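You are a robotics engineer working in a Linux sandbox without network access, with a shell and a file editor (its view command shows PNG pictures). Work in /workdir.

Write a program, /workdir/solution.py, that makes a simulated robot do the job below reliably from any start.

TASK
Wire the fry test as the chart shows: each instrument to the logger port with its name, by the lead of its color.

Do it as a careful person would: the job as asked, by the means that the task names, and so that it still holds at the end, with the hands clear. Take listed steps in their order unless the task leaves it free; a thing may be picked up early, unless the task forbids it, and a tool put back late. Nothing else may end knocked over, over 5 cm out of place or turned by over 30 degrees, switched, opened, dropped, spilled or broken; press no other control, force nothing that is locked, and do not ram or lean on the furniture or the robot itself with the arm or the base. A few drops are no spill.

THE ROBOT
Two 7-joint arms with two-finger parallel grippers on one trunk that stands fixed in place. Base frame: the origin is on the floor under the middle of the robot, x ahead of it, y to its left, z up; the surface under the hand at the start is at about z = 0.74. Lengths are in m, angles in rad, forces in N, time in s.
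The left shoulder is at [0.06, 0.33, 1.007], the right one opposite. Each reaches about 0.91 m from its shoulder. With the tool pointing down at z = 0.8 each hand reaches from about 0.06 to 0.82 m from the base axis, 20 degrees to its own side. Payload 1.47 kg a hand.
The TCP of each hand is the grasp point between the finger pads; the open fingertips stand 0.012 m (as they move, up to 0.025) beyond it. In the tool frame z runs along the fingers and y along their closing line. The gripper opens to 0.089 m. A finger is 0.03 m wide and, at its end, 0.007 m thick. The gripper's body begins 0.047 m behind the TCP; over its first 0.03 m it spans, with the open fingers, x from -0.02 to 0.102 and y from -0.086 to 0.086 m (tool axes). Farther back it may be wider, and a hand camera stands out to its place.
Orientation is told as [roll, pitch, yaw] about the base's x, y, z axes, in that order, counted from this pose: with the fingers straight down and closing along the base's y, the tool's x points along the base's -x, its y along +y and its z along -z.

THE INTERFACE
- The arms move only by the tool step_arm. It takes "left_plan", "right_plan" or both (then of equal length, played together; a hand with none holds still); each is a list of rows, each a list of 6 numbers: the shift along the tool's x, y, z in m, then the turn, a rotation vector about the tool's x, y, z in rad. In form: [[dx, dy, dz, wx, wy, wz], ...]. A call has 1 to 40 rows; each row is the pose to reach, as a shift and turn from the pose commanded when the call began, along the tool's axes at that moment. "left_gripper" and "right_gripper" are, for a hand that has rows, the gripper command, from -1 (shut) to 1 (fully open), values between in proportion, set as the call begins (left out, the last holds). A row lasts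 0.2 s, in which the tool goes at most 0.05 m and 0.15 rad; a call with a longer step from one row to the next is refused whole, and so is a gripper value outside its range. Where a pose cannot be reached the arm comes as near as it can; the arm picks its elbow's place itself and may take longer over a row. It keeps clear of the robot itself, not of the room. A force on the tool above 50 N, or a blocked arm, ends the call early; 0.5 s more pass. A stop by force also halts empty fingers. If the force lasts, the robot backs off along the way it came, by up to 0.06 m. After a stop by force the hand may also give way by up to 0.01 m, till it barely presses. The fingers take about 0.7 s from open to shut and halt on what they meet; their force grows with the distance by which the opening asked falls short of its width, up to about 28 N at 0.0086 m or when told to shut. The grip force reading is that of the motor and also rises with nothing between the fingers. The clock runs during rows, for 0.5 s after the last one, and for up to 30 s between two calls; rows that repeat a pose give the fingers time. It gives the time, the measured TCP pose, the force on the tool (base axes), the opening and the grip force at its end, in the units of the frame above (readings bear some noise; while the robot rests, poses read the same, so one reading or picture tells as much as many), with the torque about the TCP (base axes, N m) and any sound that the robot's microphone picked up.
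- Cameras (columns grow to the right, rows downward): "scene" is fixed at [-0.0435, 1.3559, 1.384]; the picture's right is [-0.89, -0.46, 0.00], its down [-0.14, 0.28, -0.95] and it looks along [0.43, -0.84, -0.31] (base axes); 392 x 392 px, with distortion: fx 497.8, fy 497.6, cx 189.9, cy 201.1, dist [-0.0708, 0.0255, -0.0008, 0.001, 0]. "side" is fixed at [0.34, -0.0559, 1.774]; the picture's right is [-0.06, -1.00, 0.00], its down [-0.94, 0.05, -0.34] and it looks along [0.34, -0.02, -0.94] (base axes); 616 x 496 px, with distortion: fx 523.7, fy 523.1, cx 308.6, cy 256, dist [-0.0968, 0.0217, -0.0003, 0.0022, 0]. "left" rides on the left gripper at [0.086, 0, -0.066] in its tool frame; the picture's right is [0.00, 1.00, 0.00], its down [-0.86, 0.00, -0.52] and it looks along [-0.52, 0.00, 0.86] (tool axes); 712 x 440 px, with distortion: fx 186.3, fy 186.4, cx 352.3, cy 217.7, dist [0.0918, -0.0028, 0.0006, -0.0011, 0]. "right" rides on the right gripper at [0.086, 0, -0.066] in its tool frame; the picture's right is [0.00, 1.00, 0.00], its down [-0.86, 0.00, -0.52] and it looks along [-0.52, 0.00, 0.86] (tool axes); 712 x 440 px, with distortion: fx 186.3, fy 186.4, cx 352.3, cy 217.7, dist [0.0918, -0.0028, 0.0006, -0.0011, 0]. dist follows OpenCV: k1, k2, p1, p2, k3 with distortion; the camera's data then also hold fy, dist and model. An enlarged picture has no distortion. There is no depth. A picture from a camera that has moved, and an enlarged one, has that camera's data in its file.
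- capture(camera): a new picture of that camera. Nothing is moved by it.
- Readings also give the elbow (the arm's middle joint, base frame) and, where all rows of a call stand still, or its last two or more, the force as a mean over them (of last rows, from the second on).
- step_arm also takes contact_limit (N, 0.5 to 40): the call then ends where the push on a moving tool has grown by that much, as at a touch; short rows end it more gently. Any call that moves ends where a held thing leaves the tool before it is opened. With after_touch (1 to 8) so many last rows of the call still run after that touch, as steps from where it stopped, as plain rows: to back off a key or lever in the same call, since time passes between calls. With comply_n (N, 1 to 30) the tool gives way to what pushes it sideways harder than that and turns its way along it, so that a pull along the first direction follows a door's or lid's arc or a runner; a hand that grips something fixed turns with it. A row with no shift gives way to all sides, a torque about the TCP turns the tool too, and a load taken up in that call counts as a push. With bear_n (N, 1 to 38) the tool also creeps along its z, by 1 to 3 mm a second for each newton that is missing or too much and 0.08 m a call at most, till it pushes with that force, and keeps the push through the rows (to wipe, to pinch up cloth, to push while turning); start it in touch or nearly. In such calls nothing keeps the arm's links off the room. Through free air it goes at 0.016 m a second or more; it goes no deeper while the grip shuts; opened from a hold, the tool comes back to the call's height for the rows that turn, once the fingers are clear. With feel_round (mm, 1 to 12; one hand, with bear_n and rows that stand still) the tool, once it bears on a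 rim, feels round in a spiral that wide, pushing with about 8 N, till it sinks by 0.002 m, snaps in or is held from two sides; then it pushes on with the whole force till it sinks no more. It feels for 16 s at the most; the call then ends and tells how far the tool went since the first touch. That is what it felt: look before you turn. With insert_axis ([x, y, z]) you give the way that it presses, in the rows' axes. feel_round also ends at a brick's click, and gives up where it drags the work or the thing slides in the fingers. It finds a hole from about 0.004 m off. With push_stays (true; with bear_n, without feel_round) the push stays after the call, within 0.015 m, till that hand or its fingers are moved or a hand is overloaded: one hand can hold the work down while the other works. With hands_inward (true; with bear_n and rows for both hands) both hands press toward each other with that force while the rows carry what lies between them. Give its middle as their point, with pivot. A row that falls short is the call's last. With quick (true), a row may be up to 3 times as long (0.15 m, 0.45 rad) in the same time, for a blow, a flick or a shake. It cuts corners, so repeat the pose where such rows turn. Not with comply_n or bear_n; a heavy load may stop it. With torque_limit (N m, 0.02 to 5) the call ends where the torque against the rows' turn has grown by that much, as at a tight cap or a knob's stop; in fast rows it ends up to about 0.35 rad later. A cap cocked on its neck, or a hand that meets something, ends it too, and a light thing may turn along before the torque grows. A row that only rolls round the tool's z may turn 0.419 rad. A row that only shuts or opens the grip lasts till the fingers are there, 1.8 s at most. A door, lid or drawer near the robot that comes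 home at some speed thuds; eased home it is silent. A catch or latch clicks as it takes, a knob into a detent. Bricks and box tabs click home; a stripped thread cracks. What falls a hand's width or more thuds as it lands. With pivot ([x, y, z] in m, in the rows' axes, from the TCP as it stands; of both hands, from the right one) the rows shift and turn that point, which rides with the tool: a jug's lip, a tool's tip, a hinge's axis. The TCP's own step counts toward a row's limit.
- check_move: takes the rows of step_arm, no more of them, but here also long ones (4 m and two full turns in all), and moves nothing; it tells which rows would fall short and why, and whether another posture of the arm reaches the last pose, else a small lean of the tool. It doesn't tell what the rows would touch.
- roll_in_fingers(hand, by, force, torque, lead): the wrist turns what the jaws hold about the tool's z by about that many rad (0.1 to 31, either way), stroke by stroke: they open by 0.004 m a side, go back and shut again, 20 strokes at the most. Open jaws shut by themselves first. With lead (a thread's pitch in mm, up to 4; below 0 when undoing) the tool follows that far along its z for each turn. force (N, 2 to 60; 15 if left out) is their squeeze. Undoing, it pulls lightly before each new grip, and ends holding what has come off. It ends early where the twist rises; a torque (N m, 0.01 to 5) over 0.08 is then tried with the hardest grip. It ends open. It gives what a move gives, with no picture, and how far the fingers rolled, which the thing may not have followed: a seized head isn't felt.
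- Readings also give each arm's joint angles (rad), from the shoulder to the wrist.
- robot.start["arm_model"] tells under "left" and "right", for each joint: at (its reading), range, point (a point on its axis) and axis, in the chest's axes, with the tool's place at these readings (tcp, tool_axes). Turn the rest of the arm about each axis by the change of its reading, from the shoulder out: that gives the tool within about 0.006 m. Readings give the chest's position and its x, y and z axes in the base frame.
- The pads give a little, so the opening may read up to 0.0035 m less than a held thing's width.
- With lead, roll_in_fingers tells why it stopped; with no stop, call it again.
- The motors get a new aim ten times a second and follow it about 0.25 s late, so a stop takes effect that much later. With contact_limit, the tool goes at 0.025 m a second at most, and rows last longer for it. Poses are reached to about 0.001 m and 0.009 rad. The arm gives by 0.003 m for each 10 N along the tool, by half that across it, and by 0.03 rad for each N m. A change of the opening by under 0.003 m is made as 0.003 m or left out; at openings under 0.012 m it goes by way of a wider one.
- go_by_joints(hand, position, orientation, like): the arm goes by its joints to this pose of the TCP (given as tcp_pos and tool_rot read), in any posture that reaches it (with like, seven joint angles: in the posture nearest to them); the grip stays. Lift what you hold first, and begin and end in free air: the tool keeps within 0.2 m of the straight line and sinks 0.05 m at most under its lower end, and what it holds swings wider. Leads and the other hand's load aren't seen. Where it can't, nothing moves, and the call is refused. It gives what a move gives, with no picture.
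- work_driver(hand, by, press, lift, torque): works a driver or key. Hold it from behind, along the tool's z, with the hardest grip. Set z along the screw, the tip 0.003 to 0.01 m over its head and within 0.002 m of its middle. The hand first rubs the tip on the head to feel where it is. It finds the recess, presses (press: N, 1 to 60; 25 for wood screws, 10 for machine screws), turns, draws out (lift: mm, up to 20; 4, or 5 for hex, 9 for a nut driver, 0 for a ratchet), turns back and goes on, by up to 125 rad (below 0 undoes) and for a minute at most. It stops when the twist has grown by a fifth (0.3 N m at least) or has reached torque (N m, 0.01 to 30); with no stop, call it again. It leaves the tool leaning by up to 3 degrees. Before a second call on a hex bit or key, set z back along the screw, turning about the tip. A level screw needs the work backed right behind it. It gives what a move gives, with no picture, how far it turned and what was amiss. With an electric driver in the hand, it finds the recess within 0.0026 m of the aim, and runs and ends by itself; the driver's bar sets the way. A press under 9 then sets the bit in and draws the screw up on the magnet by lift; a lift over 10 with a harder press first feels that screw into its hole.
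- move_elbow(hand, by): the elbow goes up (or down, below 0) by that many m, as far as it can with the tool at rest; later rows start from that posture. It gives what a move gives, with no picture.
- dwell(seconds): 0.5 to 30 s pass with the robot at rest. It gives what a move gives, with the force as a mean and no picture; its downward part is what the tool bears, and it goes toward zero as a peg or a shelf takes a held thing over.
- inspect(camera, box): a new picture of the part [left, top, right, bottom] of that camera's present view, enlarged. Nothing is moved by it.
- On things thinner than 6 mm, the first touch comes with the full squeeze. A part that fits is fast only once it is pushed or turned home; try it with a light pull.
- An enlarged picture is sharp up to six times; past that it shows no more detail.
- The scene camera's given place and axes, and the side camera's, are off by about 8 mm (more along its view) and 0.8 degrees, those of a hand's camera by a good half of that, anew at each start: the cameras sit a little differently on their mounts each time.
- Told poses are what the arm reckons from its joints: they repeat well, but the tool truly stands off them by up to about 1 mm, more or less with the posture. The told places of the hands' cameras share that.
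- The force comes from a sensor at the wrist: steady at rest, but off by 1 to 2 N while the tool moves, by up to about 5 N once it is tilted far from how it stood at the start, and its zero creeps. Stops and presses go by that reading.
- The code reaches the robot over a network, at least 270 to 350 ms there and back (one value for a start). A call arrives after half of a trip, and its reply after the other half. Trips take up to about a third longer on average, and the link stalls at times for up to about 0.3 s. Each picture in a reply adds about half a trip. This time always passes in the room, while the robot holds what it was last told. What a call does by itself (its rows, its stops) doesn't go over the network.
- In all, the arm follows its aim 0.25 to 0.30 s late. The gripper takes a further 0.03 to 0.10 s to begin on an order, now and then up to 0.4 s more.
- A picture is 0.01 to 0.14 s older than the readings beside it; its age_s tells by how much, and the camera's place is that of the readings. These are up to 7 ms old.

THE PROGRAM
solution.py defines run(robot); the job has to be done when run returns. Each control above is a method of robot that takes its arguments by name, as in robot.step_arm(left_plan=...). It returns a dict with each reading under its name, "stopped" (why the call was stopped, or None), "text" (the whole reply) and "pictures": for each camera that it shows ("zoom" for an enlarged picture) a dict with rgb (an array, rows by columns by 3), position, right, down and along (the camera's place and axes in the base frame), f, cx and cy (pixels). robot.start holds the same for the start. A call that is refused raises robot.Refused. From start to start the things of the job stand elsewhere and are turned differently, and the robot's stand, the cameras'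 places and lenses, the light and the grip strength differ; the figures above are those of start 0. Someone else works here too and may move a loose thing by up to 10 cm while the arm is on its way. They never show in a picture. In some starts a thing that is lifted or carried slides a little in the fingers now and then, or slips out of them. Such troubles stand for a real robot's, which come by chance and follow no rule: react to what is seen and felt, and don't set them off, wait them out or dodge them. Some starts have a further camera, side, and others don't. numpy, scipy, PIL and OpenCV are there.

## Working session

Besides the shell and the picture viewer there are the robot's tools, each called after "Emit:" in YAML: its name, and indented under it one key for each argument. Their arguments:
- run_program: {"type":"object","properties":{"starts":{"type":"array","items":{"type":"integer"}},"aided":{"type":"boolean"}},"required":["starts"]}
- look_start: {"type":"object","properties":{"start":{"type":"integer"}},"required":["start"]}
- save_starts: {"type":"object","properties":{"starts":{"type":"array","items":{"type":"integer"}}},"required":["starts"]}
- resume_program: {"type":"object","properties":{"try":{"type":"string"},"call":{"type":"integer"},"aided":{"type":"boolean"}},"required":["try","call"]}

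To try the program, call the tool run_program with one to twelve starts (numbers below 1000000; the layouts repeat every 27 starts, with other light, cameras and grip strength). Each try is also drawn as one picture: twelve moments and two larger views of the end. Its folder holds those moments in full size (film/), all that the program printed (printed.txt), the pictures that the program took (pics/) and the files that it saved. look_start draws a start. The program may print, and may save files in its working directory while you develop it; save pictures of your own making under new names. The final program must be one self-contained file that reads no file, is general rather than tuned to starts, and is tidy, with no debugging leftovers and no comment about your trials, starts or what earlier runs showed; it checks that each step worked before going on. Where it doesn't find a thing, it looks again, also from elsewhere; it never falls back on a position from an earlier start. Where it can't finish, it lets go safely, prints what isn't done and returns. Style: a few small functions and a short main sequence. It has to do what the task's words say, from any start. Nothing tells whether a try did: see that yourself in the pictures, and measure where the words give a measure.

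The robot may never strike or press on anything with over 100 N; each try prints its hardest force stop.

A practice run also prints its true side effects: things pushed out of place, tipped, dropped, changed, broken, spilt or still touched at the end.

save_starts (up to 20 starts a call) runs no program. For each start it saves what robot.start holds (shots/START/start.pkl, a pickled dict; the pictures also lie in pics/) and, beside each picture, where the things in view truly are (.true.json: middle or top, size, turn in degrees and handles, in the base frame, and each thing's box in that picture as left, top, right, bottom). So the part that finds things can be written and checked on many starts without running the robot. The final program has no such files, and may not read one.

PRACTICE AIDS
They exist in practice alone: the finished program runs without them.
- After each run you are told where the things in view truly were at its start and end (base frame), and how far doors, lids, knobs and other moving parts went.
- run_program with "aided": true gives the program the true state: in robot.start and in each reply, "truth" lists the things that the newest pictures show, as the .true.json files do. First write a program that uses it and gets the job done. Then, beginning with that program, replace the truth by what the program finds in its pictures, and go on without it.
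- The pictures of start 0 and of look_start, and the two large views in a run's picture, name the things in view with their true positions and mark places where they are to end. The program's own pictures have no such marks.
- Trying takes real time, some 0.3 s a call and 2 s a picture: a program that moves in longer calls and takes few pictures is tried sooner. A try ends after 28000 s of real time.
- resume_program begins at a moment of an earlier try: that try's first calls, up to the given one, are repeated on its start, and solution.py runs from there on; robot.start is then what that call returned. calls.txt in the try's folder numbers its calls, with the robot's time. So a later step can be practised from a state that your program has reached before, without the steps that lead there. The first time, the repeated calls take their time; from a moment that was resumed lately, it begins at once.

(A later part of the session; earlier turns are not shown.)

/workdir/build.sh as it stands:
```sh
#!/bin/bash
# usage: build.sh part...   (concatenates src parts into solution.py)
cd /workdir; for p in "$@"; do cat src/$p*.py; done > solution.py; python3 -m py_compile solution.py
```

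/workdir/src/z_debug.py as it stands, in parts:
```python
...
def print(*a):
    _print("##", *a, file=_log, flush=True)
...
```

```bash
cd /workdir; cat src/d_* src/e_* src/f_*
```

```text
# ------------------------------------------------------------------ arms

FINGERS_DOWN = np.diag([-1.0, 1.0, -1.0])
HAND_CAMERA = Pose(np.array([0.0866, 0.0, -0.0667]), Rotation.from_euler("YZ", [-0.543, np.pi / 2]).as_matrix())
WIDE_OPEN = 0.089
POSTURE = [0.5, 0.2, -0.2, 1.8, 0.0, 1.2, -2.75]    # elbow up, wrist free to turn outward


def tool_pose(pos, roll=0.0, pitch=0.0, yaw=0.0):
    return Pose(np.array(pos, float), turned(roll, pitch, yaw) @ FINGERS_DOWN)


class Arm:
    def __init__(self, robot, name, side):
        self.robot, self.name, self.side = robot, name, side
        self.lookout = tool_pose([0.56, 0.22 * side, 0.97])
        self.aside = tool_pose([0.50, 0.45 * side, 0.99])
        self.mount_error, self.balance = np.zeros(6), np.ones(3, np.float32)
        self.lens, self.clicks = robot.start["pictures"][name], 0
        self.heed(robot.start)

    def heed(self, reply, aim=None):
        """Take in a reply. `aim` is the commanded pose, which the next rows count from."""
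        self.pose = tool_pose(reply[f"{self.name}_tcp_pos"], *reply[f"{self.name}_tool_rot"])
        self.gap = reply[f"{self.name}_finger_gap"]
        self.force = np.array(reply[f"{self.name}_contact_force"])
        self.clicks += "snap" in str(reply.get("heard"))
        self.aim = aim or self.pose
        if np.linalg.norm(self.force) < 2.5:    # unloaded, the hand stands where it is commanded
            self.aim = self.aim.nudged(self.aim.step_to(self.pose) / 2)

    def rows(self, goals, pace=0.04):
        """Rows that lead in straight lines through the given poses."""
        rows, start = [], self.aim
        for goal in goals:
            step = start.step_to(goal)
            count = int(max(np.linalg.norm(step[:3]) / pace, np.linalg.norm(step[3:]) / 0.13)) + 1
            rows += [self.aim.step_to(start.nudged(step * k / count)).tolist() for k in range(1, count + 1)]
            start = goal
        return rows

    def move(self, *goals, gap=None, pace=0.04, hold=0, **options):
        """Go through the poses; tells whether the hand got there."""
        rows = self.rows(goals, pace)
        options[f"{self.name}_plan"] = rows + rows[-1:] * hold
        if gap is not None:
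            options[f"{self.name}_gripper"] = 2 * gap / WIDE_OPEN - 1
        reply = self.robot.step_arm(**options)
        arrived = not reply["stopped"] and not any("out of reach" in key for key in reply)
        self.heed(reply, goals[-1] if arrived and "bear_n" not in options else None)
        return arrived

    def settle_at(self, goal, **options):
        """Go to a pose, and again as long as the readings say that the hand is off it."""
        for _ in range(4):
            if not self.move(goal, hold=2, **options):
                return False
            if np.linalg.norm(self.pose.pos - goal.pos) < 0.0007:
                break
        return True

    def set_gap(self, gap):
        self.move(self.aim, gap=gap, hold=2)

    def reaches(self, *goals):
        rows = [self.aim.step_to(goal).tolist() for goal in goals]
        return not any("fall short" in key for key in self.robot.check_move(**{f"{self.name}_plan": rows}))

    def go_to_lookout(self):
        try:
            self.heed(self.robot.go_by_joints(hand=self.name, position=self.lookout.pos.tolist(),
                                              orientation=[0, 0, 0], like=POSTURE))
        except self.robot.Refused:
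            self.move(self.lookout)

    def picture(self, box):
        return self.robot.inspect(camera=self.name, box=[float(b) for b in box])["pictures"]["zoom"]

    def look_at(self, point, zoom):
        x, y, z = (self.pose @ HAND_CAMERA).nudged(self.mount_error).inverse().at(point)
        flat = np.array([x, y]) / z
        middle = [self.lens["cx"], self.lens["cy"]] + self.lens["f"] * flat * (1 + 0.09 * flat @ flat)
        size = np.array(self.lens["rgb"].shape[1::-1])
        half = size / zoom / 2
        middle = np.clip(middle, half, size - half)
        return View(self.picture(np.r_[middle - half, middle + half]), self)


# ------------------------------------------------------------------ plugs

# Mixes of red, green and blue in which a lead is bright, and the table and the fingers are dark.
CONTRAST = dict(zip(COLOURS, np.float32([[0.1, 0.9, -1.2], [1.0, -1.1, 0], [-0.7, 1.1, -0.3],
                                         [-0.3, 0, 1.0], [-0.6, 0, 1.0]])))
CELL = 0.002


@dataclass(eq=False)
class Plug:
    colour: str
    pose: Pose              # at the middle of the body's front face
    match: float = 0.0      # the share of its outline that the pictures bear out
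    held: bool = False

    @property
    def middle(self):
        return self.pose.at([-BODY_LENGTH / 2, 0, 0])


def lying_at(middle, yaw, pitch=0.0):
    """The pose of a plug with that middle."""
    return Pose(middle, turned(0, pitch, yaw)).nudged([BODY_LENGTH / 2, 0, 0, 0, 0, 0])


def body_points(shape):
    """Points on the surface of a plug's body, a box with rounded edges."""
    ways = np.array([way for way in product((-1.0, 0.0, 1.0), repeat=3) if any(way)])
    half = np.array([BODY_LENGTH, shape.width, shape.height]) / 2
    corners = np.array(list(product((-1, 1), repeat=3))) * (half - BODY_EDGE) - [half[0], 0, 0]
    return (corners[:, None] + BODY_EDGE * ways / np.linalg.norm(ways, axis=1)[:, None]).reshape(-1, 3)


def outline(view, plug, count=60):
    """Points of the body that make its outline in the view, and the outward normals there."""
    points = body_points(SHAPES[plug.colour])
    pixels = view.project(plug.pose.at(points))
    ring = cv2.convexHull(pixels.astype(np.float32), returnPoints=False).ravel()
    ring = np.r_[ring, ring[0]]
    sides = np.diff(pixels[ring], axis=0)
    ends = np.r_[0, np.cumsum(np.linalg.norm(sides, axis=1))]
    places = (np.arange(count) + 0.5) / count * ends[-1]
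    sides = sides[np.searchsorted(ends, places) - 1]
    normals = np.c_[sides[:, 1], -sides[:, 0]] / np.linalg.norm(sides, axis=1)[:, None]
    points = np.array([np.interp(places, ends, column) for column in points[ring].T]).T
    cord = view.project(plug.pose.at(np.outer(np.linspace(-0.030, -0.050, 12), [1, 0, 0])))
    from_cord = np.linalg.norm(view.project(plug.pose.at(points))[:, None] - cord, axis=2).min(axis=1)
    bare = from_cord > 0.0045 * view.scale(plug.middle)
    if plug.held:           # the pads mirror the plug, which hides where its sides end
        bare &= (points[:, 0] < -0.027) | (normals[:, 1] > 0.9)
    return points[bare], normals[bare]


def find_edges(view, plug, reach):
    """For points of the outline: the pixel within reach (m) where the plug's colour ends, and how clearly."""
    points, normals = outline(view, plug)
    pixels, scale = view.project(plug.pose.at(points)), view.scale(plug.middle)
    half = max(reach * scale, 2.0) + 1
    offsets = np.arange(-half, half + 0.25, 0.5)
    lines = pixels[:, None] + normals[:, None] * offsets[:, None]
    along = normals[:, None, ::-1] * [-1, 1] * 0.0003 * scale
    profile = sum(view.sample(lines + k * along) for k in (-1, 0, 1)) @ CONTRAST[plug.colour] / 3
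    drop = -ndimage.gaussian_filter1d(profile, 2.0, axis=1, order=1, mode="nearest")
    peak = np.argmax(drop * np.exp(-0.5 * (offsets / half) ** 2), axis=1)
    near = np.clip(drop, 1e-6, None) ** 2 * (abs(offsets - offsets[peak, None]) <= 1.5)
    found = pixels + normals * (near @ offsets / near.sum(axis=1).clip(1e-20))[:, None]
    level = np.median(view.sample(pixels[None] - normals * 0.002 * scale) @ CONTRAST[plug.colour])
    clearness = np.clip(drop[np.arange(len(peak)), peak] / (0.04 * max(level, 20)), 0, 1)
    return points, normals / scale, found, clearness * view.shows(pixels)


def fit_plug(views, guess, spread, reach=0.004):
    """Move a plug's model till its outline lies on the pictures' edges.

    `spread` tells how far, as a shift and a turn about the middle, it is likely to be from the guess.
    """
    to_middle = np.array([BODY_LENGTH / 2, 0, 0, 0, 0, 0])
    step, plug = np.zeros(6), guess

    def posed(step):
        return guess.pose.nudged(step - to_middle).nudged(to_middle)

    def misses(step):
        pose = posed(step)
        return np.concatenate([np.sum((view.project(pose.at(points)) - found) * normals, axis=1)
                               for view, (points, normals, found, _) in zip(views, edges)])

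    def misfit(step):
        miss = misses(step) / np.maximum(reach / 4, 0.0002)
        return np.r_[weights * miss / np.sqrt(1 + miss ** 2), step / spread]

    for reach in reach * np.array([1, 0.7, 0.5, 0.3, 0.2, 0.15]):
        edges = [find_edges(view, plug, reach) for view in views]
        weights = np.concatenate([clearness for *_, clearness in edges])
        step = least_squares(misfit, step, x_scale=spread, max_nfev=12).x
        plug = replace(guess, pose=posed(step))
    close = abs(misses(step)) < max(0.0005, 1 / views[0].scale(plug.middle))
    plug.match = float(np.mean(close & (weights > 0.5)))
    return plug


def fit_lying(views, guess, reach):
    """The best fit of a loose plug: flat on the table, unless tilted or leaning on its pin fits clearly better."""
    def best(pose, spread):
        starts = (replace(guess, pose=pose.nudged([along, 0, 0, 0, 0, 0])) for along in (0, -0.006, 0.006))
        return max((fit_plug(views, start, spread, reach) for start in starts), key=lambda plug: plug.match)

    flat = best(lying_at(guess.middle, guess.pose.yaw), [0.01, 0.01, 0.001, 0.04, 0.015, 0.3])
    poses = [guess.pose]
    if flat.match < 0.8:
        raised = views[-1].on_plane(views[-1].project(flat.middle), UP * (TABLE_HEIGHT + 0.017), UP)[0]
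        poses += [lying_at(raised, flat.pose.yaw, 0.45)]
    tilted = max((best(pose, [0.01, 0.01, 0.006, 0.15, 0.12, 0.3]) for pose in poses), key=lambda plug: plug.match)
    return tilted if tilted.match > flat.match + 0.08 else flat


def end_for_end(view, plug):
    """Whether the view shows the cord at what was taken for the plug's front."""
    beyond = np.linspace(0.011, 0.019, 5)
    ends = plug.pose.at(np.array([beyond, -BODY_LENGTH - beyond])[..., None] * AHEAD)
    front, back = colour_masks(view.sample(view.project(ends)), view.white_level)[plug.colour].sum(axis=1)
    return front > back + 1


def plug_in_socket(view, socket):
    """The plug that the view shows in a socket, home or not; None if there is none."""
    spread = [0.005, 0.001, 0.001, 0.05, 0.05, 0.05]
    plug = max((fit_plug([view], Plug(socket.colour, socket.pose.shifted(-out * AHEAD)), spread, 0.003)
                for out in (0, 0.005, 0.010)), key=lambda plug: plug.match)
    tip = plug.pose.at([SHAPES[socket.colour].pin, 0, 0]) - socket.pose.pos
    log("seat", socket.colour, fmt(socket.pose.step_to(plug.pose)), round(plug.match, 2))
    return plug if plug.match > 0.5 and tip[0] > 0 and np.linalg.norm(tip[1:]) < 0.004 else None


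class TableMap:
    """The table from above, at the height of a lying plug, pieced together from several views."""

    def __init__(self, views, bench):
        xs = bench.front + np.arange(-0.32, 0.14, CELL)
        ys = np.arange(bench.right - 0.25, bench.left + 0.35, CELL)
        self.places = np.stack(np.meshgrid(xs, ys, [bench.top + 0.006], indexing="ij"), axis=-1)[:, :, 0]
        self.views, self.source = views, np.full(self.places.shape[:2], -1)
        rgb, nearest = np.zeros(self.places.shape, np.float32), np.full(self.source.shape, np.inf)
        for index, view in enumerate(views):
            pixels = view.project(self.places)
            distance = np.linalg.norm(self.places - view.camera.pos, axis=2)
            better = view.shows(pixels) & (distance < nearest) & ~bench.hides(self.places, view.camera.pos)
            rgb[better], nearest[better], self.source[better] = view.sample(pixels)[better], distance[better], index
        wood = cv2.medianBlur(rgb.max(axis=2).clip(0, 255).astype(np.uint8), 41)
        self.masks = colour_masks(rgb, np.maximum(wood, 0.6 * np.median(wood[self.source >= 0])))
        self.edge = xs[np.argmax(self.masks["wood"].sum(axis=1) > 0.5 * self.masks["wood"].sum(axis=1).max())]
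        self.masks = {colour: self.masks[colour] & (self.places[..., 0] > self.edge) for colour in COLOURS}

    def lead(self, colour):
        """The places that the lead of that colour takes up."""
        return self.places[self.masks[colour]]

    def others(self, colour):
        """The places that the other leads take up."""
        return self.places[np.any([mask for other, mask in self.masks.items() if other != colour], axis=0)]

    def leg(self, colour, pose):
        """How far the cord runs straight back from the face of a plug at that pose."""
        along, across, _ = pose.inverse().at(self.lead(colour)).T
        return -along[(abs(across) < 0.008) & (along > -0.16)].min(initial=-0.06)

    def lead_on(self, plug):
        """The colour of another lead that lies on the plug's body; None if none does."""
        along, across, _ = np.moveaxis(abs(plug.pose.inverse().at(self.places) + AHEAD * BODY_LENGTH / 2), 2, 0)
        body = (along < BODY_LENGTH / 2) & (across < SHAPES[plug.colour].width / 2 - 0.001)
        return next((colour for colour, mask in self.masks.items() if colour != plug.colour and np.sum(mask & body) > 3), None)

    def crossing(self, plug):
        """Where a plug or its cord lies under another lead, and that lead's colour (None if they don't)."""
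        if self.lead_on(plug):
            return plug.middle, self.lead_on(plug)
        parts, _ = ndimage.label(self.masks[plug.colour], np.ones((3, 3)))
        distance = np.linalg.norm(self.places - plug.middle, axis=2)
        own = (parts == parts.flat[np.where(parts > 0, distance, np.inf).argmin()])
        end = self.places.reshape(-1, 3)[np.where(own, distance, 0).argmax()]
        there = np.linalg.norm(self.places - end, axis=2) < 0.007
        over = (colour for colour, mask in self.masks.items() if colour != plug.colour and np.any(mask & there))
        return end, next(over, None)

    def cord_end(self, colour, start):
        """Follow a lead from that place, across short gaps, to where it goes out of sight."""
        cord = ndimage.binary_dilation(self.masks[colour], iterations=5)
        distance = np.where(cord, np.linalg.norm(self.places - start, axis=2), np.inf)
        reached = newest = distance == distance.min()
        while np.any(ahead := ndimage.binary_dilation(reached) & cord & ~reached):
            reached, newest = reached | ahead, ahead
        return self.places[newest][0]

    def cord_holds(self, colour, end):
        """Poses where a lead's cord lies straight and by itself, nearest to that end first; x points away from it."""
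        own, others = self.lead(colour), self.others(colour)
        holds = []
        for place in sorted(own, key=lambda place: np.linalg.norm(place - end)):
            near = own[np.linalg.norm(own - place, axis=1) < 0.016]
            middle = near.mean(axis=0)
            spreads, axes = np.linalg.eigh((near - middle).T @ (near - middle) / len(near))
            straight = spreads[1] < 0.002 ** 2 and spreads[2] > 0.008 ** 2
            apart = all(np.linalg.norm(middle - taken) > 0.025 for taken in [end] + [hold.pos for hold in holds])
            if straight and apart and np.all(np.linalg.norm(others - middle, axis=1) > 0.018):
                along = axes[:, 2] * np.sign(axes[:, 2] @ (middle - end))
                holds.append(Pose(middle, turned(yaw=np.arctan2(along[1], along[0]))))
        return holds

    def plugs(self, colour, count):
        """Up to so many plugs of that colour that lie loose."""
        mask = self.masks[colour].astype(np.float32)
        thick = ndimage.grey_opening(ndimage.grey_closing(mask, 3), 4)
        yaws = np.linspace(-np.pi, np.pi, 24, endpoint=False)
        scores = np.array([cv2.filter2D(thick, -1, body) + cv2.filter2D(mask, -1, cord)
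                           for body, cord in (plug_template(SHAPES[colour], yaw) for yaw in yaws)])
        found = []
        while count and scores.max() > 0.45 and len(found) < count + 3:
            k, i, j = np.unravel_index(scores.argmax(), scores.shape)
            guess = Plug(colour, lying_at(self.places[i, j], yaws[k]))
            plug = fit_plug([self.views[self.source[i, j]]], guess, [0.01, 0.01, 0.001, 0.05, 0.05, 0.3])
            found.append((scores[k, i, j] + plug.match / 2, plug))
            scores[:, np.linalg.norm(self.places - self.places[i, j], axis=2) < 0.025] = 0
        return [plug for score, plug in sorted(found, key=lambda pair: -pair[0])[:count] if score > 0.7]


def plug_template(shape, yaw):
    """Filters that answer to a plug's body with nothing round it, and to the cord at its back."""
    x, y = np.mgrid[-19:20, -19:20] * CELL
    along, across = x * np.cos(yaw) + y * np.sin(yaw), abs(y * np.cos(yaw) - x * np.sin(yaw))
    outside = np.maximum(abs(along) - BODY_LENGTH / 2, across - shape.width / 2)
    body, cord = outside < 0, (along < -0.020) & (along > -0.036) & (across < 0.003)
    around = (outside > 0.005) & (outside < 0.012) & ((along > 0) | (across > 0.008))
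    return np.float32(0.8 * body / body.sum() - around / around.sum()), np.float32(0.2 * cord / cord.sum())


# ------------------------------------------------------------------ looking round

SURVEY_BOXES = ([100, 80, 380, 270], [330, 80, 610, 270])
# Views of the sockets: how far out along the row, then roll, pitch and yaw of the left hand.
SOCKET_VIEWS = ((0.9, 0, -0.45, 0), (0.75, 0, -0.1, 0), (0.75, -0.35, -0.3, 0),
                (0.55, 0.35, -0.3, 0), (0.35, 0, -0.3, 0.6), (0.1, 0, -0.45, 0))


def survey(arms, shift=(0, 0, 0)):
    """Pictures of the whole table from both hands."""
    for arm in arms:
        arm.move(arm.lookout.shifted(np.multiply(shift, [1, arm.side, 1])), gap=WIDE_OPEN, hold=1)
    return [View(arm.picture(box), arm) for arm in arms for box in SURVEY_BOXES]


def view_sockets(arm, rough, distance):
    """Views of this arm's half of the row of sockets, from all sides."""
    end = arm.side * np.max(arm.side * rough[:, 1])
    for share, roll, pitch, yaw in SOCKET_VIEWS:
        target = np.median(rough, axis=0) * [1, 0, 1] + LEFT * share * end
        tool = tool_pose(target, roll * arm.side, pitch, yaw * arm.side)
        arm.move(tool.shifted(target - (tool @ HAND_CAMERA).at([0, 0, distance])), hold=1)
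        yield arm.look_at(target, 2)
    arm.move(arm.lookout)


def find_bench(arms):
    """Find the sockets, and with them how the cameras sit and what they make of colours."""
    for arm in arms:
        arm.go_to_lookout()
    for arm in arms:
        arm.balance = colour_balance([arm.picture(box) for box in SURVEY_BOXES])
    views, groups = [], []
    for shift, distance in (((0, 0, 0), 0.19), ((0.05, 0.05, 0), 0.22), ((-0.04, 0.1, 0), 0.25)):
        views += survey(arms, shift)
        rough = np.array([place for view in views for _, _, place in find_holes(view)])
        for arm, other in (arms, arms[::-1]) if len(rough) else ():
            other.move(other.aside)
            views += view_sockets(arm, rough, distance)
        groups = group_holes(views)
        if len(groups) == 2 * len(COLOURS):
            break
    if not groups:
        return None
    places = adjust(groups, arms)
    return Bench([Socket(colour, Pose(place, np.eye(3))) for (colour, _), place in zip(groups, places)])
```

```bash
cd /workdir; cat src/g_* src/h_*
```

```text
# ------------------------------------------------------------------ handling a plug

GRIP_PITCH = -0.3           # the hand leans back, to reach the sockets and to stay off the instruments
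GRIP_BEHIND = 0.0245        # from the body's front face back to the TCP
GRIP_HEIGHT = 0.0302        # from the body's underside up to the TCP
MOST_TILT = 0.25            # a plug that is tilted by more is taken as if it lay level
FALSE_SLIDE = (-0.0015, 0.0048)     # a held plug's shaded edges can feign a slide along its pin by so much
STANDOFF = 0.055            # a carried plug's face keeps about so far from the instruments
PINCH_GAP = 0.024           # the opening with which the fingers come down round a cord
FINGERTIPS = np.array([[x, y, 0.0254] for x in (-0.015, 0.015) for y in (-0.018, 0.018)])
HAND_OUTLINE = np.r_[FINGERTIPS, [[x, y, z] for x, half, z in (
    (-0.015, 0.03, -0.01), (0.015, 0.03, -0.01), (-0.02, 0.05, -0.047), (0.02, 0.05, -0.047), (0.102, 0.025, -0.047))
    for y in (-half, half)]]


class Setback(Exception):
    """A step didn't work; the hand is to let go and the table is to be looked at anew."""


def grip_pose(plug, bench, twist):
    """The hand's pose to take a plug.

    Twisted a little, the closing fingers turn the plug to suit; by half a turn, they take it back to front.
    """
    lean = 1 if max(abs(twist), abs(plug.pose.yaw)) < np.pi / 2 else np.cos(plug.pose.yaw + twist)
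    rise = GRIP_HEIGHT - SHAPES[plug.colour].height / 2
    about_middle = Pose(AHEAD * -BODY_LENGTH / 2, turned(yaw=twist))
    grip = plug.pose @ about_middle @ tool_pose([(BODY_LENGTH / 2 - GRIP_BEHIND) * lean, 0, rise], pitch=GRIP_PITCH * lean)
    return grip.shifted(UP * max(0, bench.top + 0.0012 - grip.at(FINGERTIPS)[:, 2].min()))


def grip_gap(colour, twist=0.0):
    """An opening with a little room on both sides of a plug, so that the fingers fit between its neighbours."""
    return SHAPES[colour].width + 0.009 + BODY_LENGTH * abs(np.sin(twist))


def squared(held):
    """A plug's pose in the hand once the pads have centred it and turned it parallel to them."""
    axis = held.rot[:, 0] * [1, 0, 1] / np.hypot(held.rot[0, 0], held.rot[2, 0])
    side = LEFT * np.sign(held.rot[1, 1])
    middle = held.at(AHEAD * -BODY_LENGTH / 2) * [1, 0, 1]
    return Pose(middle + axis * BODY_LENGTH / 2, np.c_[axis, side, np.cross(axis, side)])


def close_in(arm, plug, bench, twist):
    """Bring the hand over a plug in two steps, with a look from each; tells how the plug lies."""
    views = []
    for back, height, reach in ((0.04, 0.08, 0.007), (0, 0.045, 0.004)):
        above = grip_pose(plug, bench, twist).nudged([-back, 0, -height, 0, 0, 0])
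        arm.move(above, gap=grip_gap(plug.colour, twist), hold=1)
        views.append(arm.look_at(plug.middle, 4))
        seen = fit_lying(views, plug, reach)
        log("look", fmt(plug.pose.step_to(seen.pose)), round(seen.match, 2))
        plug = seen
        if plug.pose.rot[2, 2] < np.cos(MOST_TILT):
            plug = replace(plug, pose=lying_at(plug.middle, plug.pose.yaw))
        if plug.match < 0.5 or end_for_end(views[-1], plug):
            raise Setback("the plug isn't as it was seen")
    return plug


def pick(arm, plug, bench, twist, askew):
    """Take a plug, which may sit askew by so much between the pads; tells its pose in the hand."""
    plug = close_in(arm, plug, bench, twist)
    grip = grip_pose(plug, bench, twist)
    arm.settle_at(grip.nudged([0, 0, -0.045, 0, 0, 0]))
    arm.move(grip, pace=0.005, hold=1, contact_limit=5)
    log("down", fmt(grip.step_to(arm.pose)), arm.force)
    if np.linalg.norm(arm.pose.pos - grip.pos) > 0.005:
        raise Setback("something is in the fingers' way")
    arm.set_gap(0)
    if abs(arm.gap - SHAPES[plug.colour].width) > askew:
        raise Setback("the fingers haven't got the plug")
    return squared(arm.pose.inverse() @ plug.pose)


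def carry(arm, goal, bench):
    """Lift the hand and bring it over the goal, off the instruments and above the plugs in them; tells if it got there."""
    lifted = arm.aim.nudged([0, 0, -0.015, 0, 0, 0])
    passes = any(socket.filled and (socket.pose.pos[1] - lifted.pos[1]) * (socket.pose.pos[1] - goal.pos[1]) < 0.002
                 for socket in bench.sockets)
    height = bench.top + SOCKET_HEIGHT + (0.046 if passes else 0.025)
    clear = Pose(np.r_[min(lifted.pos[0], max(goal.pos[0], bench.front - 0.07)), lifted.pos[1], height], lifted.rot)
    return arm.move(lifted, clear, goal.shifted(UP * (clear.pos[2] - goal.pos[2])), pace=0.02, contact_limit=10)


def look_in_hand(arm, colour, held):
    """A view of the plug in the fingers, and its pose in the hand as that shows it."""
    guess = Plug(colour, arm.pose @ held, held=True)
    view = arm.look_at(guess.pose.at([-0.005, 0, 0]), 5)
    # Along the line of sight the picture tells little, so only a clear slide or tilt between the pads is believed.
    kept, slid = (fit_plug([view], guess, [along, 0.003, 0.004, 0.1, pitch, 0.02])
                  for along, pitch in ((0.0003, 0.01), (0.003, 0.1)))
    plain = FALSE_SLIDE[0] < guess.pose.step_to(slid.pose)[0] < FALSE_SLIDE[1] and slid.match < kept.match + 0.18
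    seen = kept if plain else slid
    log("slid", fmt(guess.pose.step_to(slid.pose)), round(slid.match, 2))
    log("in hand", fmt(guess.pose.step_to(seen.pose)), round(seen.match, 2))
    if seen.match < 0.55 or arm.gap < SHAPES[colour].width - 0.002:
        raise Setback("the plug has slipped")
    return view, arm.pose.inverse() @ seen.pose


def lay_down(arm, place, bench):
    """Carry the plug till the hand is over that place, and lower it onto the table; tells if it got there."""
    arrived = carry(arm, place, bench)
    drop = arm.aim.at(FINGERTIPS)[:, 2].min() - bench.top - 0.0015
    arm.move(arm.aim.shifted(UP * -max(drop, 0)), pace=0.005, contact_limit=4)
    return arrived


def let_go(arm, gap, bench):
    """Open the fingers and draw them out, back and up."""
    arm.set_gap(gap)
    clear = arm.aim.nudged([0, 0, -0.045, 0, 0, 0])
    arm.move(clear, pace=0.015)
    arm.move(clear.shifted(UP * max(0, bench.top + 0.16 - clear.pos[2])))


def tug(arm, socket, pinch, goal, bench):
    """Pinch a cord and draw it along the table, to bring its plug into the open; tells whether it had the cord."""
    socket.misses = max(socket.misses - 1, -1)
    arm.move(pinch.shifted(UP * 0.10), gap=PINCH_GAP)
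    arm.settle_at(pinch.shifted(UP * 0.05))
    arm.move(pinch, pace=0.005, hold=1, contact_limit=5)
    arm.set_gap(0)
    caught = abs(arm.gap - 2 * CORD_RADIUS) < 0.003
    log("pinched", arm.gap, fmt(pinch.step_to(arm.pose)))
    if caught:
        arm.move(arm.aim.shifted(UP * 0.007), goal.shifted(UP * 0.007), pace=0.005, contact_limit=6)
    else:
        socket.setbacks += 1
    let_go(arm, PINCH_GAP, bench)
    return caught


# ------------------------------------------------------------------ plugging in

# Aims beside a hole's middle (outward, up), in the order in which they are tried. A pushing hand sags inward and down.
AIMS = ((0.0004, 0.0005), (0.0015, 0.0017), (-0.0008, 0.0017), (0.0004, -0.0009))
RIM_FORCE, PUSH_FORCE = 14, 42      # the most to push with before and after the pin has entered
PUSH_STEPS = [AHEAD * 0.007] + [AHEAD * 0.0025 + UP * 0.0006] * 20      # rising, to make up for the sag
MAYBE_OUT, SURELY_OUT = 0.0014, 0.003     # how far a plug's face may seem to stand off its socket
SIDE_GIVE = np.array([0, 1 / 5000, 1 / 3500])       # m for each N across the push


def push_home(arm, held, socket):
    """Push the plug in by small steps, keeping it straight and giving way sideways; tells whether it clicked."""
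    pin, hole = SHAPES[socket.colour].pin, socket.pose.at([0.004, 0, 0])
    clicks, rest_force, straight = arm.clicks, arm.force, arm.pose.rot
    force, out = np.zeros(3), np.inf
    for step in PUSH_STEPS:
        clicked, was_out = arm.clicks > clicks, out
        bend = Rotation.from_matrix(arm.pose.rot @ straight.T).as_rotvec()
        about_hole = Pose(hole + step + force * SIDE_GIVE, Rotation.from_rotvec(-0.8 * bend).as_matrix())
        moved = arm.move(about_hole @ arm.aim.shifted(-hole), pace=0.001, hold=2)
        force, out = arm.force - rest_force, socket.pose.pos[0] - (arm.pose @ held).pos[0]
        log("push", (((arm.pose @ held).pos - socket.pose.pos + AHEAD * pin) * 1e3).round(1), force, np.degrees(bend).round(1), arm.clicks > clicks and not clicked)
        on_rim = out > pin - 0.002 and was_out - out < 0.0005
        at_panel = arm.pose.at(FINGERTIPS)[:, 0].max() > socket.pose.pos[0]
        lost = not moved or arm.gap < SHAPES[socket.colour].width - 0.002
        if clicked or at_panel or lost or -force[0] > (RIM_FORCE if on_rim else PUSH_FORCE):
            break
    arm.move(arm.pose, pace=0.003)
    return arm.clicks > clicks


def plug_in(arm, held, socket, bench):
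    """Line the held plug up with the socket by sight, and push it home."""
    waiting = socket.pose.shifted(AHEAD * -STANDOFF)
    if not carry(arm, waiting @ held.inverse(), bench):
        raise Setback("the plug didn't come along")
    for outward, up in AIMS:
        if not arm.move(waiting @ held.inverse(), pace=0.01, hold=2, contact_limit=20):
            raise Setback("the hand can't get in front of the socket")
        view, held = look_in_hand(arm, socket.colour, held)
        hole = sight_hole(view, socket)
        log("hole", (hole.pos - socket.pose.pos) * 1e3)
        home = hole.shifted([0, outward * arm.side, up]) @ held.inverse()
        if home.at(HAND_OUTLINE)[:, 0].max() > hole.pos[0]:
            raise Setback("the plug has shifted between the fingers")
        before = home.shifted(AHEAD * -(SHAPES[socket.colour].pin + 0.003))
        if not (arm.move(before, pace=0.005, contact_limit=10) and arm.settle_at(before)):
            raise Setback("something is in front of the socket")
        if push_home(arm, held, socket):
            return
        at_panel = arm.pose.at(FINGERTIPS)[:, 0].max() > hole.pos[0] - 0.001
        arm.move(arm.aim.shifted(AHEAD * -0.02), pace=0.003)
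        if at_panel:
            raise Setback("the fingers reach the instrument before the plug is home")
    raise Setback("the plug doesn't go in")


def seat(arm, held, socket, bench):
    """Get the held plug home in the socket; if that fails, put it back on the table."""
    def off_instruments(pose):
        return pose.shifted(AHEAD * min(0, bench.front - 0.06 - pose.pos[0]))

    taken_at = arm.aim
    try:
        out = np.linalg.norm((arm.pose @ held).pos - socket.pose.pos)
        socket.pressed = out < SHAPES[socket.colour].pin + 0.002
        if not socket.pressed:
            plug_in(arm, held, socket, bench)
        elif not push_home(arm, held, socket) and out > SURELY_OUT:
            raise Setback("the plug doesn't go further in")
    except Setback:
        if arm.gap > 0.003:
            arm.move(off_instruments(arm.aim), pace=0.005, contact_limit=20)
            lay_down(arm, off_instruments(taken_at), bench)
        raise
    socket.filled = True
```

```bash
cd /workdir; cat src/i_* src/j_* src/x_* src/z_*
```

```text
# ------------------------------------------------------------------ what to do next

OVERHANG = 0.10             # from a socket, a cord runs straight back through the air for about so far
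COVER_COST = 20             # of laying a cord beside a plug that is still to be taken; a plain move costs about 3


@dataclass(eq=False)
class Job:
    plug: Plug
    socket: Socket
    leg: float = 0.0                # how far back from the plug's face its cord runs straight
    far_bend: np.ndarray = None     # where the cord turns toward the lead's other plug
    place: Pose = None              # where the plug is to be laid, if it is not yet to be plugged in

    @property
    def goal(self):
        return self.place or self.socket.pose


def ramp(value, none, full):
    return np.clip((value - none) / (full - none), 0, 1)


def open_jobs(table, bench):
    """Each loose plug with the socket on its own side of the lead."""
    jobs = []
    for colour in COLOURS:
        sockets = [socket for socket in bench.sockets if socket.colour == colour]
        empty = [socket for socket in sockets if not socket.filled]
        plugs = sorted(table.plugs(colour, len(empty)), key=lambda plug: plug.middle[1])
        if 0 < len(plugs) < len(empty) and plugs[0].middle[1] > table.lead(colour)[:, 1].mean():
            empty.reverse()
        for plug, socket in zip(plugs, empty):
            far = next((end for end in plugs + sockets if end is not plug and end is not socket), socket).pose
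            jobs.append(Job(plug, socket, table.leg(colour, plug.pose), far.at(AHEAD * -table.leg(colour, far))))
    return jobs


def covering(cord, middle):
    """How surely a cord through these points lies beside (1) or on (2) a plug with that middle."""
    distance = np.linalg.norm((cord - middle)[:, :2], axis=1).min()
    return ramp(distance, 0.034, 0.024) + ramp(distance, 0.018, 0.008)


def cord_after(job, goal):
    """Points where the cord may lie with the job's plug at the goal.

    A lead that is stretched on the way may cut its corner; one that is slackened may keep its old one.
    """
    stretch = np.linalg.norm(goal.pos - job.far_bend) - np.linalg.norm(job.plug.pose.pos - job.far_bend)
    legs = np.array([max(job.leg, OVERHANG), min(job.leg, OVERHANG) * (1 - 0.5 * ramp(stretch, 0, 0.1))])
    bends = goal.at(np.outer(legs, -AHEAD))
    cord = np.r_[np.linspace(goal.pos, bends[0], 20), np.linspace(bends, job.far_bend, 50).reshape(-1, 3)]
    if stretch < 0:
        cord = np.r_[cord, np.linspace(goal.at(AHEAD * -0.05), job.plug.pose.at(AHEAD * -job.leg), 30)]
    return cord


def newly_covered(job, other, table):
    """How much more the job's lead would cover another plug, once plugged in, than it does now."""
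    middle, in_the_air = other.plug.middle, job.goal.at(np.outer(np.linspace(0, 0.07, 15), -AHEAD))
    now = covering(table.lead(job.plug.colour), middle)
    return max(covering(in_the_air, middle), covering(cord_after(job, job.goal), middle) - now)


def crowding(pose, others, width):
    """How much (0 to 1) of other leads lies where the fingers would take a plug at that pose."""
    along, across, _ = abs(pose.inverse().at(others) + AHEAD * BODY_LENGTH / 2).T
    return ramp(np.sum((along < 0.016) * ramp(across - width / 2, 0.016, 0.004)), 0, 25)


def dragging(job, jobs, table):
    """The cost of moving a plug whose cord runs under another lead, most of all next to that one's loose plug."""
    spot, over = table.crossing(job.plug)
    if not over:
        return 0
    travel = np.linalg.norm(job.goal.pos - job.plug.pose.pos)
    to_plug = min((np.linalg.norm(other.plug.middle - spot) for other in jobs if other.plug.colour == over), default=1)
    return ramp(np.linalg.norm(spot - job.plug.middle), 0.22, 0.08) * (
        min(travel, 0.08) * (20 + 60 * ramp(to_plug, 0.3, 0.15)) + 10 * ramp(travel, 0.03, 0.06) * ramp(to_plug, 0.09, 0.05))


def handling_cost(job, jobs, table):
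    """What speaks against moving this plug now: other leads at it, on it or on its cord, and earlier failures."""
    crowded = crowding(job.plug.pose, table.others(job.plug.colour), SHAPES[job.plug.colour].width)
    return 4 * crowded + dragging(job, jobs, table) + (20 if table.lead_on(job.plug) else 3) * job.socket.setbacks


def turn_cost(job, bench):
    """The logger's crowded ports come first, beginning with the plugs that cross the fewest others."""
    if job.socket in bench.ports:
        return 60 * min(abs(job.socket.pose.pos[1] - job.plug.middle[1]), 0.12)
    return (40 if not all(port.filled for port in bench.ports) else 0) + 10 * abs(job.socket.pose.pos[1] - bench.centre)


def best_place(job, jobs, table, bench, making_way_for=None):
    """The cost of laying the job's plug elsewhere, straight and out of the others' way, and that job."""
    plug, others = job.plug, table.others(job.plug.colour)
    rivals = {other: cord_after(other, other.socket.pose) for other in jobs if other.plug.colour != plug.colour}
    at_ease = plug.middle - LEFT * 0.08 * np.sin(plug.pose.yaw)     # there the cord lets the plug lie straight

    def cost(middle):
        place, passed = lying_at(middle, 0), np.linspace(plug.middle, middle, 8)[2:]
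        own_cord = cord_after(job, place)
        return (25 * np.linalg.norm(middle - at_ease) + 6 * crowding(place, others, SHAPES[plug.colour].width + 0.01)
                + 4 * np.any(np.linalg.norm((others[:, None] - passed)[..., :2], axis=2) < 0.006)
                + sum((COVER_COST if other is making_way_for else 1) * covering(cord, middle)
                      + 4 * covering(own_cord, other.plug.middle) for other, cord in rivals.items())
                + sum(6 * ramp(abs(socket.pose.pos[1] - middle[1]), 0.036, 0.024) for socket in bench.sockets if socket.filled))

    height = bench.top + SHAPES[plug.colour].height / 2
    backs = (0.055, 0.075, 0.095, 0.115) if abs(plug.pose.yaw) < np.pi / 2 else (0.115, 0.135)
    middle = min((np.array([bench.front - back, at_ease[1] + aside, height])
                  for back in backs for aside in np.arange(-0.072, 0.075, 0.006)), key=cost)
    job = replace(job, place=lying_at(middle, 0))
    return 2 + 4 * job.socket.shifts + handling_cost(job, jobs, table) + cost(middle), job


def ranked_steps(jobs, table, bench):
    """The possible next steps, best first: to plug a plug in, or first to move one that its cord would cover."""
    steps = []
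    for job in jobs:
        cost = handling_cost(job, jobs, table) + turn_cost(job, bench)
        covered = {other: newly_covered(job, other, table) for other in jobs if other.plug.colour != job.plug.colour}
        steps.append((cost + COVER_COST * sum(covered.values()), job))
        moves = [best_place(other, jobs, table, bench, job) for other, share in covered.items() if share > 0]
        if moves:
            steps.append((cost + sum(price for price, _ in moves), min(moves, key=lambda move: move[0])[1]))
    steps.sort(key=lambda step: step[0])
    log("steps", [(round(float(c), 1), j.plug.colour[0], round(float(j.socket.pose.pos[1] - bench.centre), 2), "park" if j.place else "") for c, j in steps[:5]])
    return [job for _, job in steps]


def ways_to_do(job):
    """The job with each twist of the grip, plainest first. A plug that is only laid down may keep part of its turn."""
    yaw = job.plug.pose.yaw
    if not job.place:
        return [(job, -np.sign(yaw) * twist) for twist in (0, 0.12, 0.24)]
    middle = job.place.at([-BODY_LENGTH / 2, 0, 0])
    return [(replace(job, place=lying_at(middle, kept * yaw)), -np.sign(yaw) * twist)
            for kept in (0, 0.3, 0.6) for twist in (0, 0.12, 0.24, 0.6, np.pi)]


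# ------------------------------------------------------------------ the job

ROUNDS = 36
SURVEY_SHIFTS = ((0, 0, 0), (0.06, -0.07, -0.02), (0.05, 0.12, -0.02), (-0.05, 0.05, 0))


def move_plug(arm, job, twist, bench):
    """Take the job's plug, and plug it in or lay it down in its new place; tells whether that worked."""
    log("DO", job.plug.colour, job.plug.middle, "park" if job.place else "plug", job.goal.pos, twist, arm.name)
    setbacks = job.socket.setbacks
    try:
        job.socket.misses += 1
        held = pick(arm, job.plug, bench, twist, askew=0.008 if job.place else 0.002)
        job.socket.misses = 0
        if job.place:
            job.socket.shifts += 1
            if not lay_down(arm, job.place @ held.inverse(), bench):
                raise Setback("the plug didn't come along")
        else:
            seat(arm, held, job.socket, bench)
    except Setback as setback:
        job.socket.setbacks += 1
        print(f"{job.plug.colour} lead: {setback}")
    let_go(arm, grip_gap(job.plug.colour, twist), bench)
    return job.socket.setbacks == setbacks


def plan_move(arms, job, bench):
    """The arm and the action that do the job; None if it can't be done."""
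    arms = arms if job.goal.pos[1] + 0.3 * job.plug.middle[1] > 0 else arms[::-1]
    for (job, twist), arm in product(ways_to_do(job), arms):
        grip = grip_pose(job.plug, bench, twist)
        end = job.goal @ squared(grip.inverse() @ job.plug.pose).inverse()
        above = grip.nudged([-0.04, 0, -0.08, 0, 0, 0])
        swept = np.r_[grip.at(HAND_OUTLINE), end.shifted(AHEAD * -0.005).at(HAND_OUTLINE)]
        if not bench.touches(swept) and arm.reaches(above, grip, end):
            return arm, partial(move_plug, arm, job, twist, bench)
    return None


def plan_tug(arms, socket, jobs, table, bench):
    """The arm and the action that draw a socket's plug, covered or out of sight, along by its cord; None if none can."""
    ends = {other: other.pose.pos for other in bench.sockets if other.colour == socket.colour and other is not socket}
    ends.update({job.socket: job.plug.middle for job in jobs if job.plug.colour == socket.colour})
    end = ends[socket] if socket in ends else table.cord_end(socket.colour, next(iter(ends.values()), socket.pose.pos))
    holds = [hold for hold in table.cord_holds(socket.colour, end) if hold.pos[0] < bench.front - 0.07]
    for hold in holds[socket.setbacks % 3 // 2:] + holds[:1]:
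        pinch = tool_pose(hold.pos, yaw=np.arctan(np.tan(hold.yaw)))
        pinch = pinch.shifted(UP * (bench.top + 0.0008 - pinch.at(FINGERTIPS)[0, 2]))
        goals = [pinch.shifted(turned(yaw=hold.yaw + aside) @ AHEAD * 0.08) for aside in np.linspace(-2, 2, 21)]
        goal = max(goals, key=lambda goal: np.linalg.norm(goal.pos - end) * (table.edge + 0.01 < goal.pos[0] < bench.front - 0.07))
        for arm in arms if goal.pos[1] > 0 else arms[::-1]:
            if not bench.touches(np.r_[pinch.at(HAND_OUTLINE), goal.at(HAND_OUTLINE)]) and arm.reaches(pinch, goal):
                log("TUG?", socket.colour, end, hold.pos, hold.yaw, goal.pos, arm.name)
                return arm, partial(tug, arm, socket, pinch, goal, bench)
    return None


def table_steps(arms, jobs, table, bench):
    """Plans for the loose plugs, best first. After failures a plug is drawn free, or laid in a fresh place."""
    for job in ranked_steps(jobs, table, bench):
        socket = job.socket
        if socket.misses >= (0 if table.lead_on(job.plug) else 2):
            yield plan_tug(arms, socket, jobs, table, bench)
        options = [job] if job.place else [job, best_place(job, jobs, table, bench)[1]]
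        for option in options[::-1] if socket.setbacks >= 2 * (socket.shifts + 1) else options:
            yield plan_move(arms, option, bench)


def socket_steps(arms, sockets, bench):
    """Look closely at these sockets and note which are filled; gives plans for plugs that are in, but not home."""
    for socket in sockets:
        arm, other = arms if socket.pose.pos[1] > 0 else arms[::-1]
        other.move(other.aside)
        target = socket.pose.at([-BODY_LENGTH / 2, 0, 0])
        arm.move(tool_pose(target + [-0.03, 0, 0.12]), gap=WIDE_OPEN, hold=1)
        plug = plug_in_socket(arm.look_at(target, 4), socket)
        socket.filled = plug is not None and socket.pose.pos[0] - plug.pose.pos[0] < (SURELY_OUT if socket.pressed else MAYBE_OUT)
        if plug and not socket.filled:
            yield plan_move(arms, Job(plug, socket), bench)


def next_steps(arms, bench, failures):
    """Look, and give plans for the empty sockets in the order of preference; None stands for one that won't do."""
    empty = [socket for socket in bench.sockets if not socket.filled]
    if not empty:
        yield from socket_steps(arms, bench.sockets, bench)
        return
    for arm in arms:
        arm.go_to_lookout()
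    table = TableMap(survey(arms, SURVEY_SHIFTS[failures % len(SURVEY_SHIFTS)]), bench)
    jobs = open_jobs(table, bench)
    log("loose", [(j.plug.colour[0], *j.plug.middle[:2].round(3).tolist(), round(np.degrees(j.plug.pose.yaw))) for j in jobs])
    yield from table_steps(arms, jobs, table, bench)
    yield from socket_steps(arms, empty, bench)
    for socket in empty if failures else ():
        if not socket.filled:
            yield plan_tug(arms, socket, jobs, table, bench)


def wire(arms, bench):
    """Work till a close look at every socket shows its plug home, or the rounds are used up."""
    failures = 0
    for _ in range(ROUNDS):
        checking = all(socket.filled for socket in bench.sockets)
        arm, action = next(filter(None, next_steps(arms, bench, failures)), (None, None))
        if checking and all(socket.filled for socket in bench.sockets):
            return
        if action:
            other = arms[arm is arms[0]]
            other.move(other.aside)
        failures = 0 if action and action() else failures + 1


def run(robot):
    arms = [Arm(robot, "left", 1), Arm(robot, "right", -1)]
    bench = find_bench(arms)
    if bench:
        wire(arms, bench)
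    for arm in arms:
        arm.move(arm.lookout, gap=WIDE_OPEN)
    for colour in COLOURS:
        seated = sum(socket.filled for socket in bench.sockets if socket.colour == colour) if bench else 0
        if seated < 2:
            print(f"Not done: {2 - seated} of the {colour} lead's two plugs not plugged in.")


# ================================================================== development only: drops plugs on purpose
_carry, _push = carry, push_home
_rng = np.random.default_rng(); _drops = []
def _drop(arm, what):
    _drops.append(what); print("FAULT", what)
    arm.set_gap(arm.gap + 0.008); arm.set_gap(0)
def carry(arm, goal, bench):
    if len(_drops) < 3 and _rng.random() < 0.2:
        share = _rng.choice([0.3, 0.7, 1.0])
        _carry(arm, arm.aim.nudged(arm.aim.step_to(goal) * share), bench)
        _drop(arm, f"drop at {share}")
        return False
    return _carry(arm, goal, bench)
def push_home(arm, held, socket):
    if len(_drops) < 3 and _rng.random() < 0.08:
        _drop(arm, "drop at socket")
    return _push(arm, held, socket)


# ================================================================== development only
import pickle, time, traceback
np.set_printoptions(precision=4, suppress=True, linewidth=200)
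_log = open("log.txt", "w"); _rec = open("rec.pkl", "wb"); _print = print
def print(*a):
    _print("##", *a, file=_log, flush=True)
def log(*a):
    _print("--", *a, file=_log, flush=True)
class Recorder:
    def __init__(s, robot):
        s.robot, s.start, s.Refused, s.n, s.truth = robot, robot.start, robot.Refused, 0, None
        if "left" not in robot.start.get("pictures", {}):
            s.start = dict(robot.start, pictures={c: robot.capture(camera=c)["pictures"][c] for c in ("left", "right")})
        pickle.dump(("start", {}, dict(s.start)), _rec)
    def __getattr__(s, name):
        def call(**kw):
            s.n += 1
            try:
                r = getattr(s.robot, name)(**kw)
            except s.Refused as e:
                _print(s.n, name, "REFUSED", e, file=_log, flush=True); pickle.dump((name, kw, str(e)), _rec); raise
            if r.get("truth"): s.truth = r["truth"]
            pickle.dump((name, kw, dict(r)), _rec); _rec.flush()
            h = kw.get("hand") or kw.get("camera") or ("left" if "left_plan" in kw else "right")
            opts = {k: (len(v) if k.endswith("plan") else np.round(v, 2).tolist() if k != "hand" and k != "camera" else v) for k, v in kw.items() if k not in ("like", "box")}
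            extra = {k: v for k, v in r.items() if not k.startswith(("time", "left_", "right_", "chest", "text", "pictures", "truth")) and v is not None and "allow" not in k}
            rd = [r.get(f"{h}_{k}") for k in ("tcp_pos", "tool_rot", "contact_force", "finger_gap")] if name not in ("inspect", "check_move", "capture") else []
            _print(s.n, r.get("time"), name, *[f"{k}={v}" for k, v in opts.items()], *rd, extra or "", file=_log, flush=True)
            return r
        return call
_find = find_bench
def find_bench(arms):
    bench = _find(arms)
    pickle.dump(("cal", {}, ([s.colour for s in bench.sockets], np.array([s.pose.pos for s in bench.sockets]), [a.mount_error for a in arms], [a.balance for a in arms])), _rec)
    return bench
_run = run
def run(robot):
    global REC
    REC = Recorder(robot)
    try:
        _run(REC)
    except Exception:
        _print(traceback.format_exc(), file=_log, flush=True); _print(traceback.format_exc()[-600:])
def fmt(s): return np.r_[s[:3]*1e3,np.degrees(s[3:])].round(1)
```

```bash
cd /workdir; cat > src/w_short.py <<'EOF'


# ================================================================== development only: leaves a plug or two short of home
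_push_full = push_home
_rng2 = np.random.default_rng(); _shorts = []
class _Short(Exception): pass
def push_home(arm, held, socket):
    if len(_shorts) >= 1 or socket.pressed or _rng2.random() > 0.25:
        return _push_full(arm, held, socket)
    limit = _rng2.choice([0.0035, 0.0045, 0.007])
    move = arm.move
    def watched(*a, **k):
        r = move(*a, **k)
        if socket.pose.pos[0] - (arm.pose @ held).pos[0] < limit:
            raise _Short()
        return r
    arm.move = watched
    try:
        return _push_full(arm, held, socket)
    except _Short:
        del arm.move
        _shorts.append(1); print("FAULT short", socket.colour, round(socket.pose.pos[0] - (arm.pose @ held).pos[0], 4))
        arm.move(arm.pose, pace=0.003)
        return True
    finally:
        arm.__dict__.pop("move", None)
EOF
./build.sh a_ b_ c_ d_ e_ f_ g_ h_ i_ j_ w_ z_ && cat sm.py
```

```text
import sys,re,glob
for d in sorted(glob.glob(f'/workdir/runs/{sys.argv[1]}_start*'),key=lambda d:int(d.split('start')[1])):
    if len(sys.argv)>2 and d.split('start')[1] not in sys.argv[2:]: continue
    Y0={0:-.03,1:.02,2:.07,3:-.03,4:.07,6:.07,7:.07,8:.12,11:.12,14:.07,20:.07,22:-.03,23:-.08,24:-.03}.get(int(d.split('start')[1])%27,.02)
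    out=[];seats=[];fmax=0;tries=0;n=0
    for l in open(d+'/log.txt'):
        if l[0].isdigit(): n=int(l.split()[0])
        if l.startswith('-- DO'):
            w=l.split(); v=[float(x) for x in re.findall(r'-?\d+\.\d*',l)]; out.append([(w[2][0] if -.13<v[1]-Y0<.16 else w[2][0].upper())+('p' if 'park' in l else '')+('~' if float(w[-2]) else ''),0,0,'',n])
        elif l.startswith('-- pinched'): out.append(['TUG'+l.split()[2][3:],0,0,'',n])
        elif l.startswith('-- hole'): out[-1][1]+=1
        elif l.startswith('-- push'):
            f=-float(re.findall(r'\[\s*([-\d.]+)',l)[1]); out[-1][2]=max(out[-1][2],f)
        elif l.startswith('##') and out: out[-1][3]+=f' <{out[-1][4]}: '+l[3:].strip().split('lead: ')[-1].replace('the plug ','').replace('something is in the ','')[:22]+'>'
        elif l.startswith('-- seat'):
            v=re.findall(r'[-\d.]+',l[8:]); seats.append(f'{v[0]}' + (f'({v[-1]})' if float(v[-1])<.6 else ''))
        elif 'Traceback' in l: out.append(['CRASH',0,0,'',n])
    print(d.split('start')[1]+':',' '.join(a+(f'x{t}' if t>1 else '')+(f'{f:.0f}' if f else '')+m for a,t,f,m,_ in out),'| seats',' '.join(seats[-10:]), f'({len(seats)})')
```

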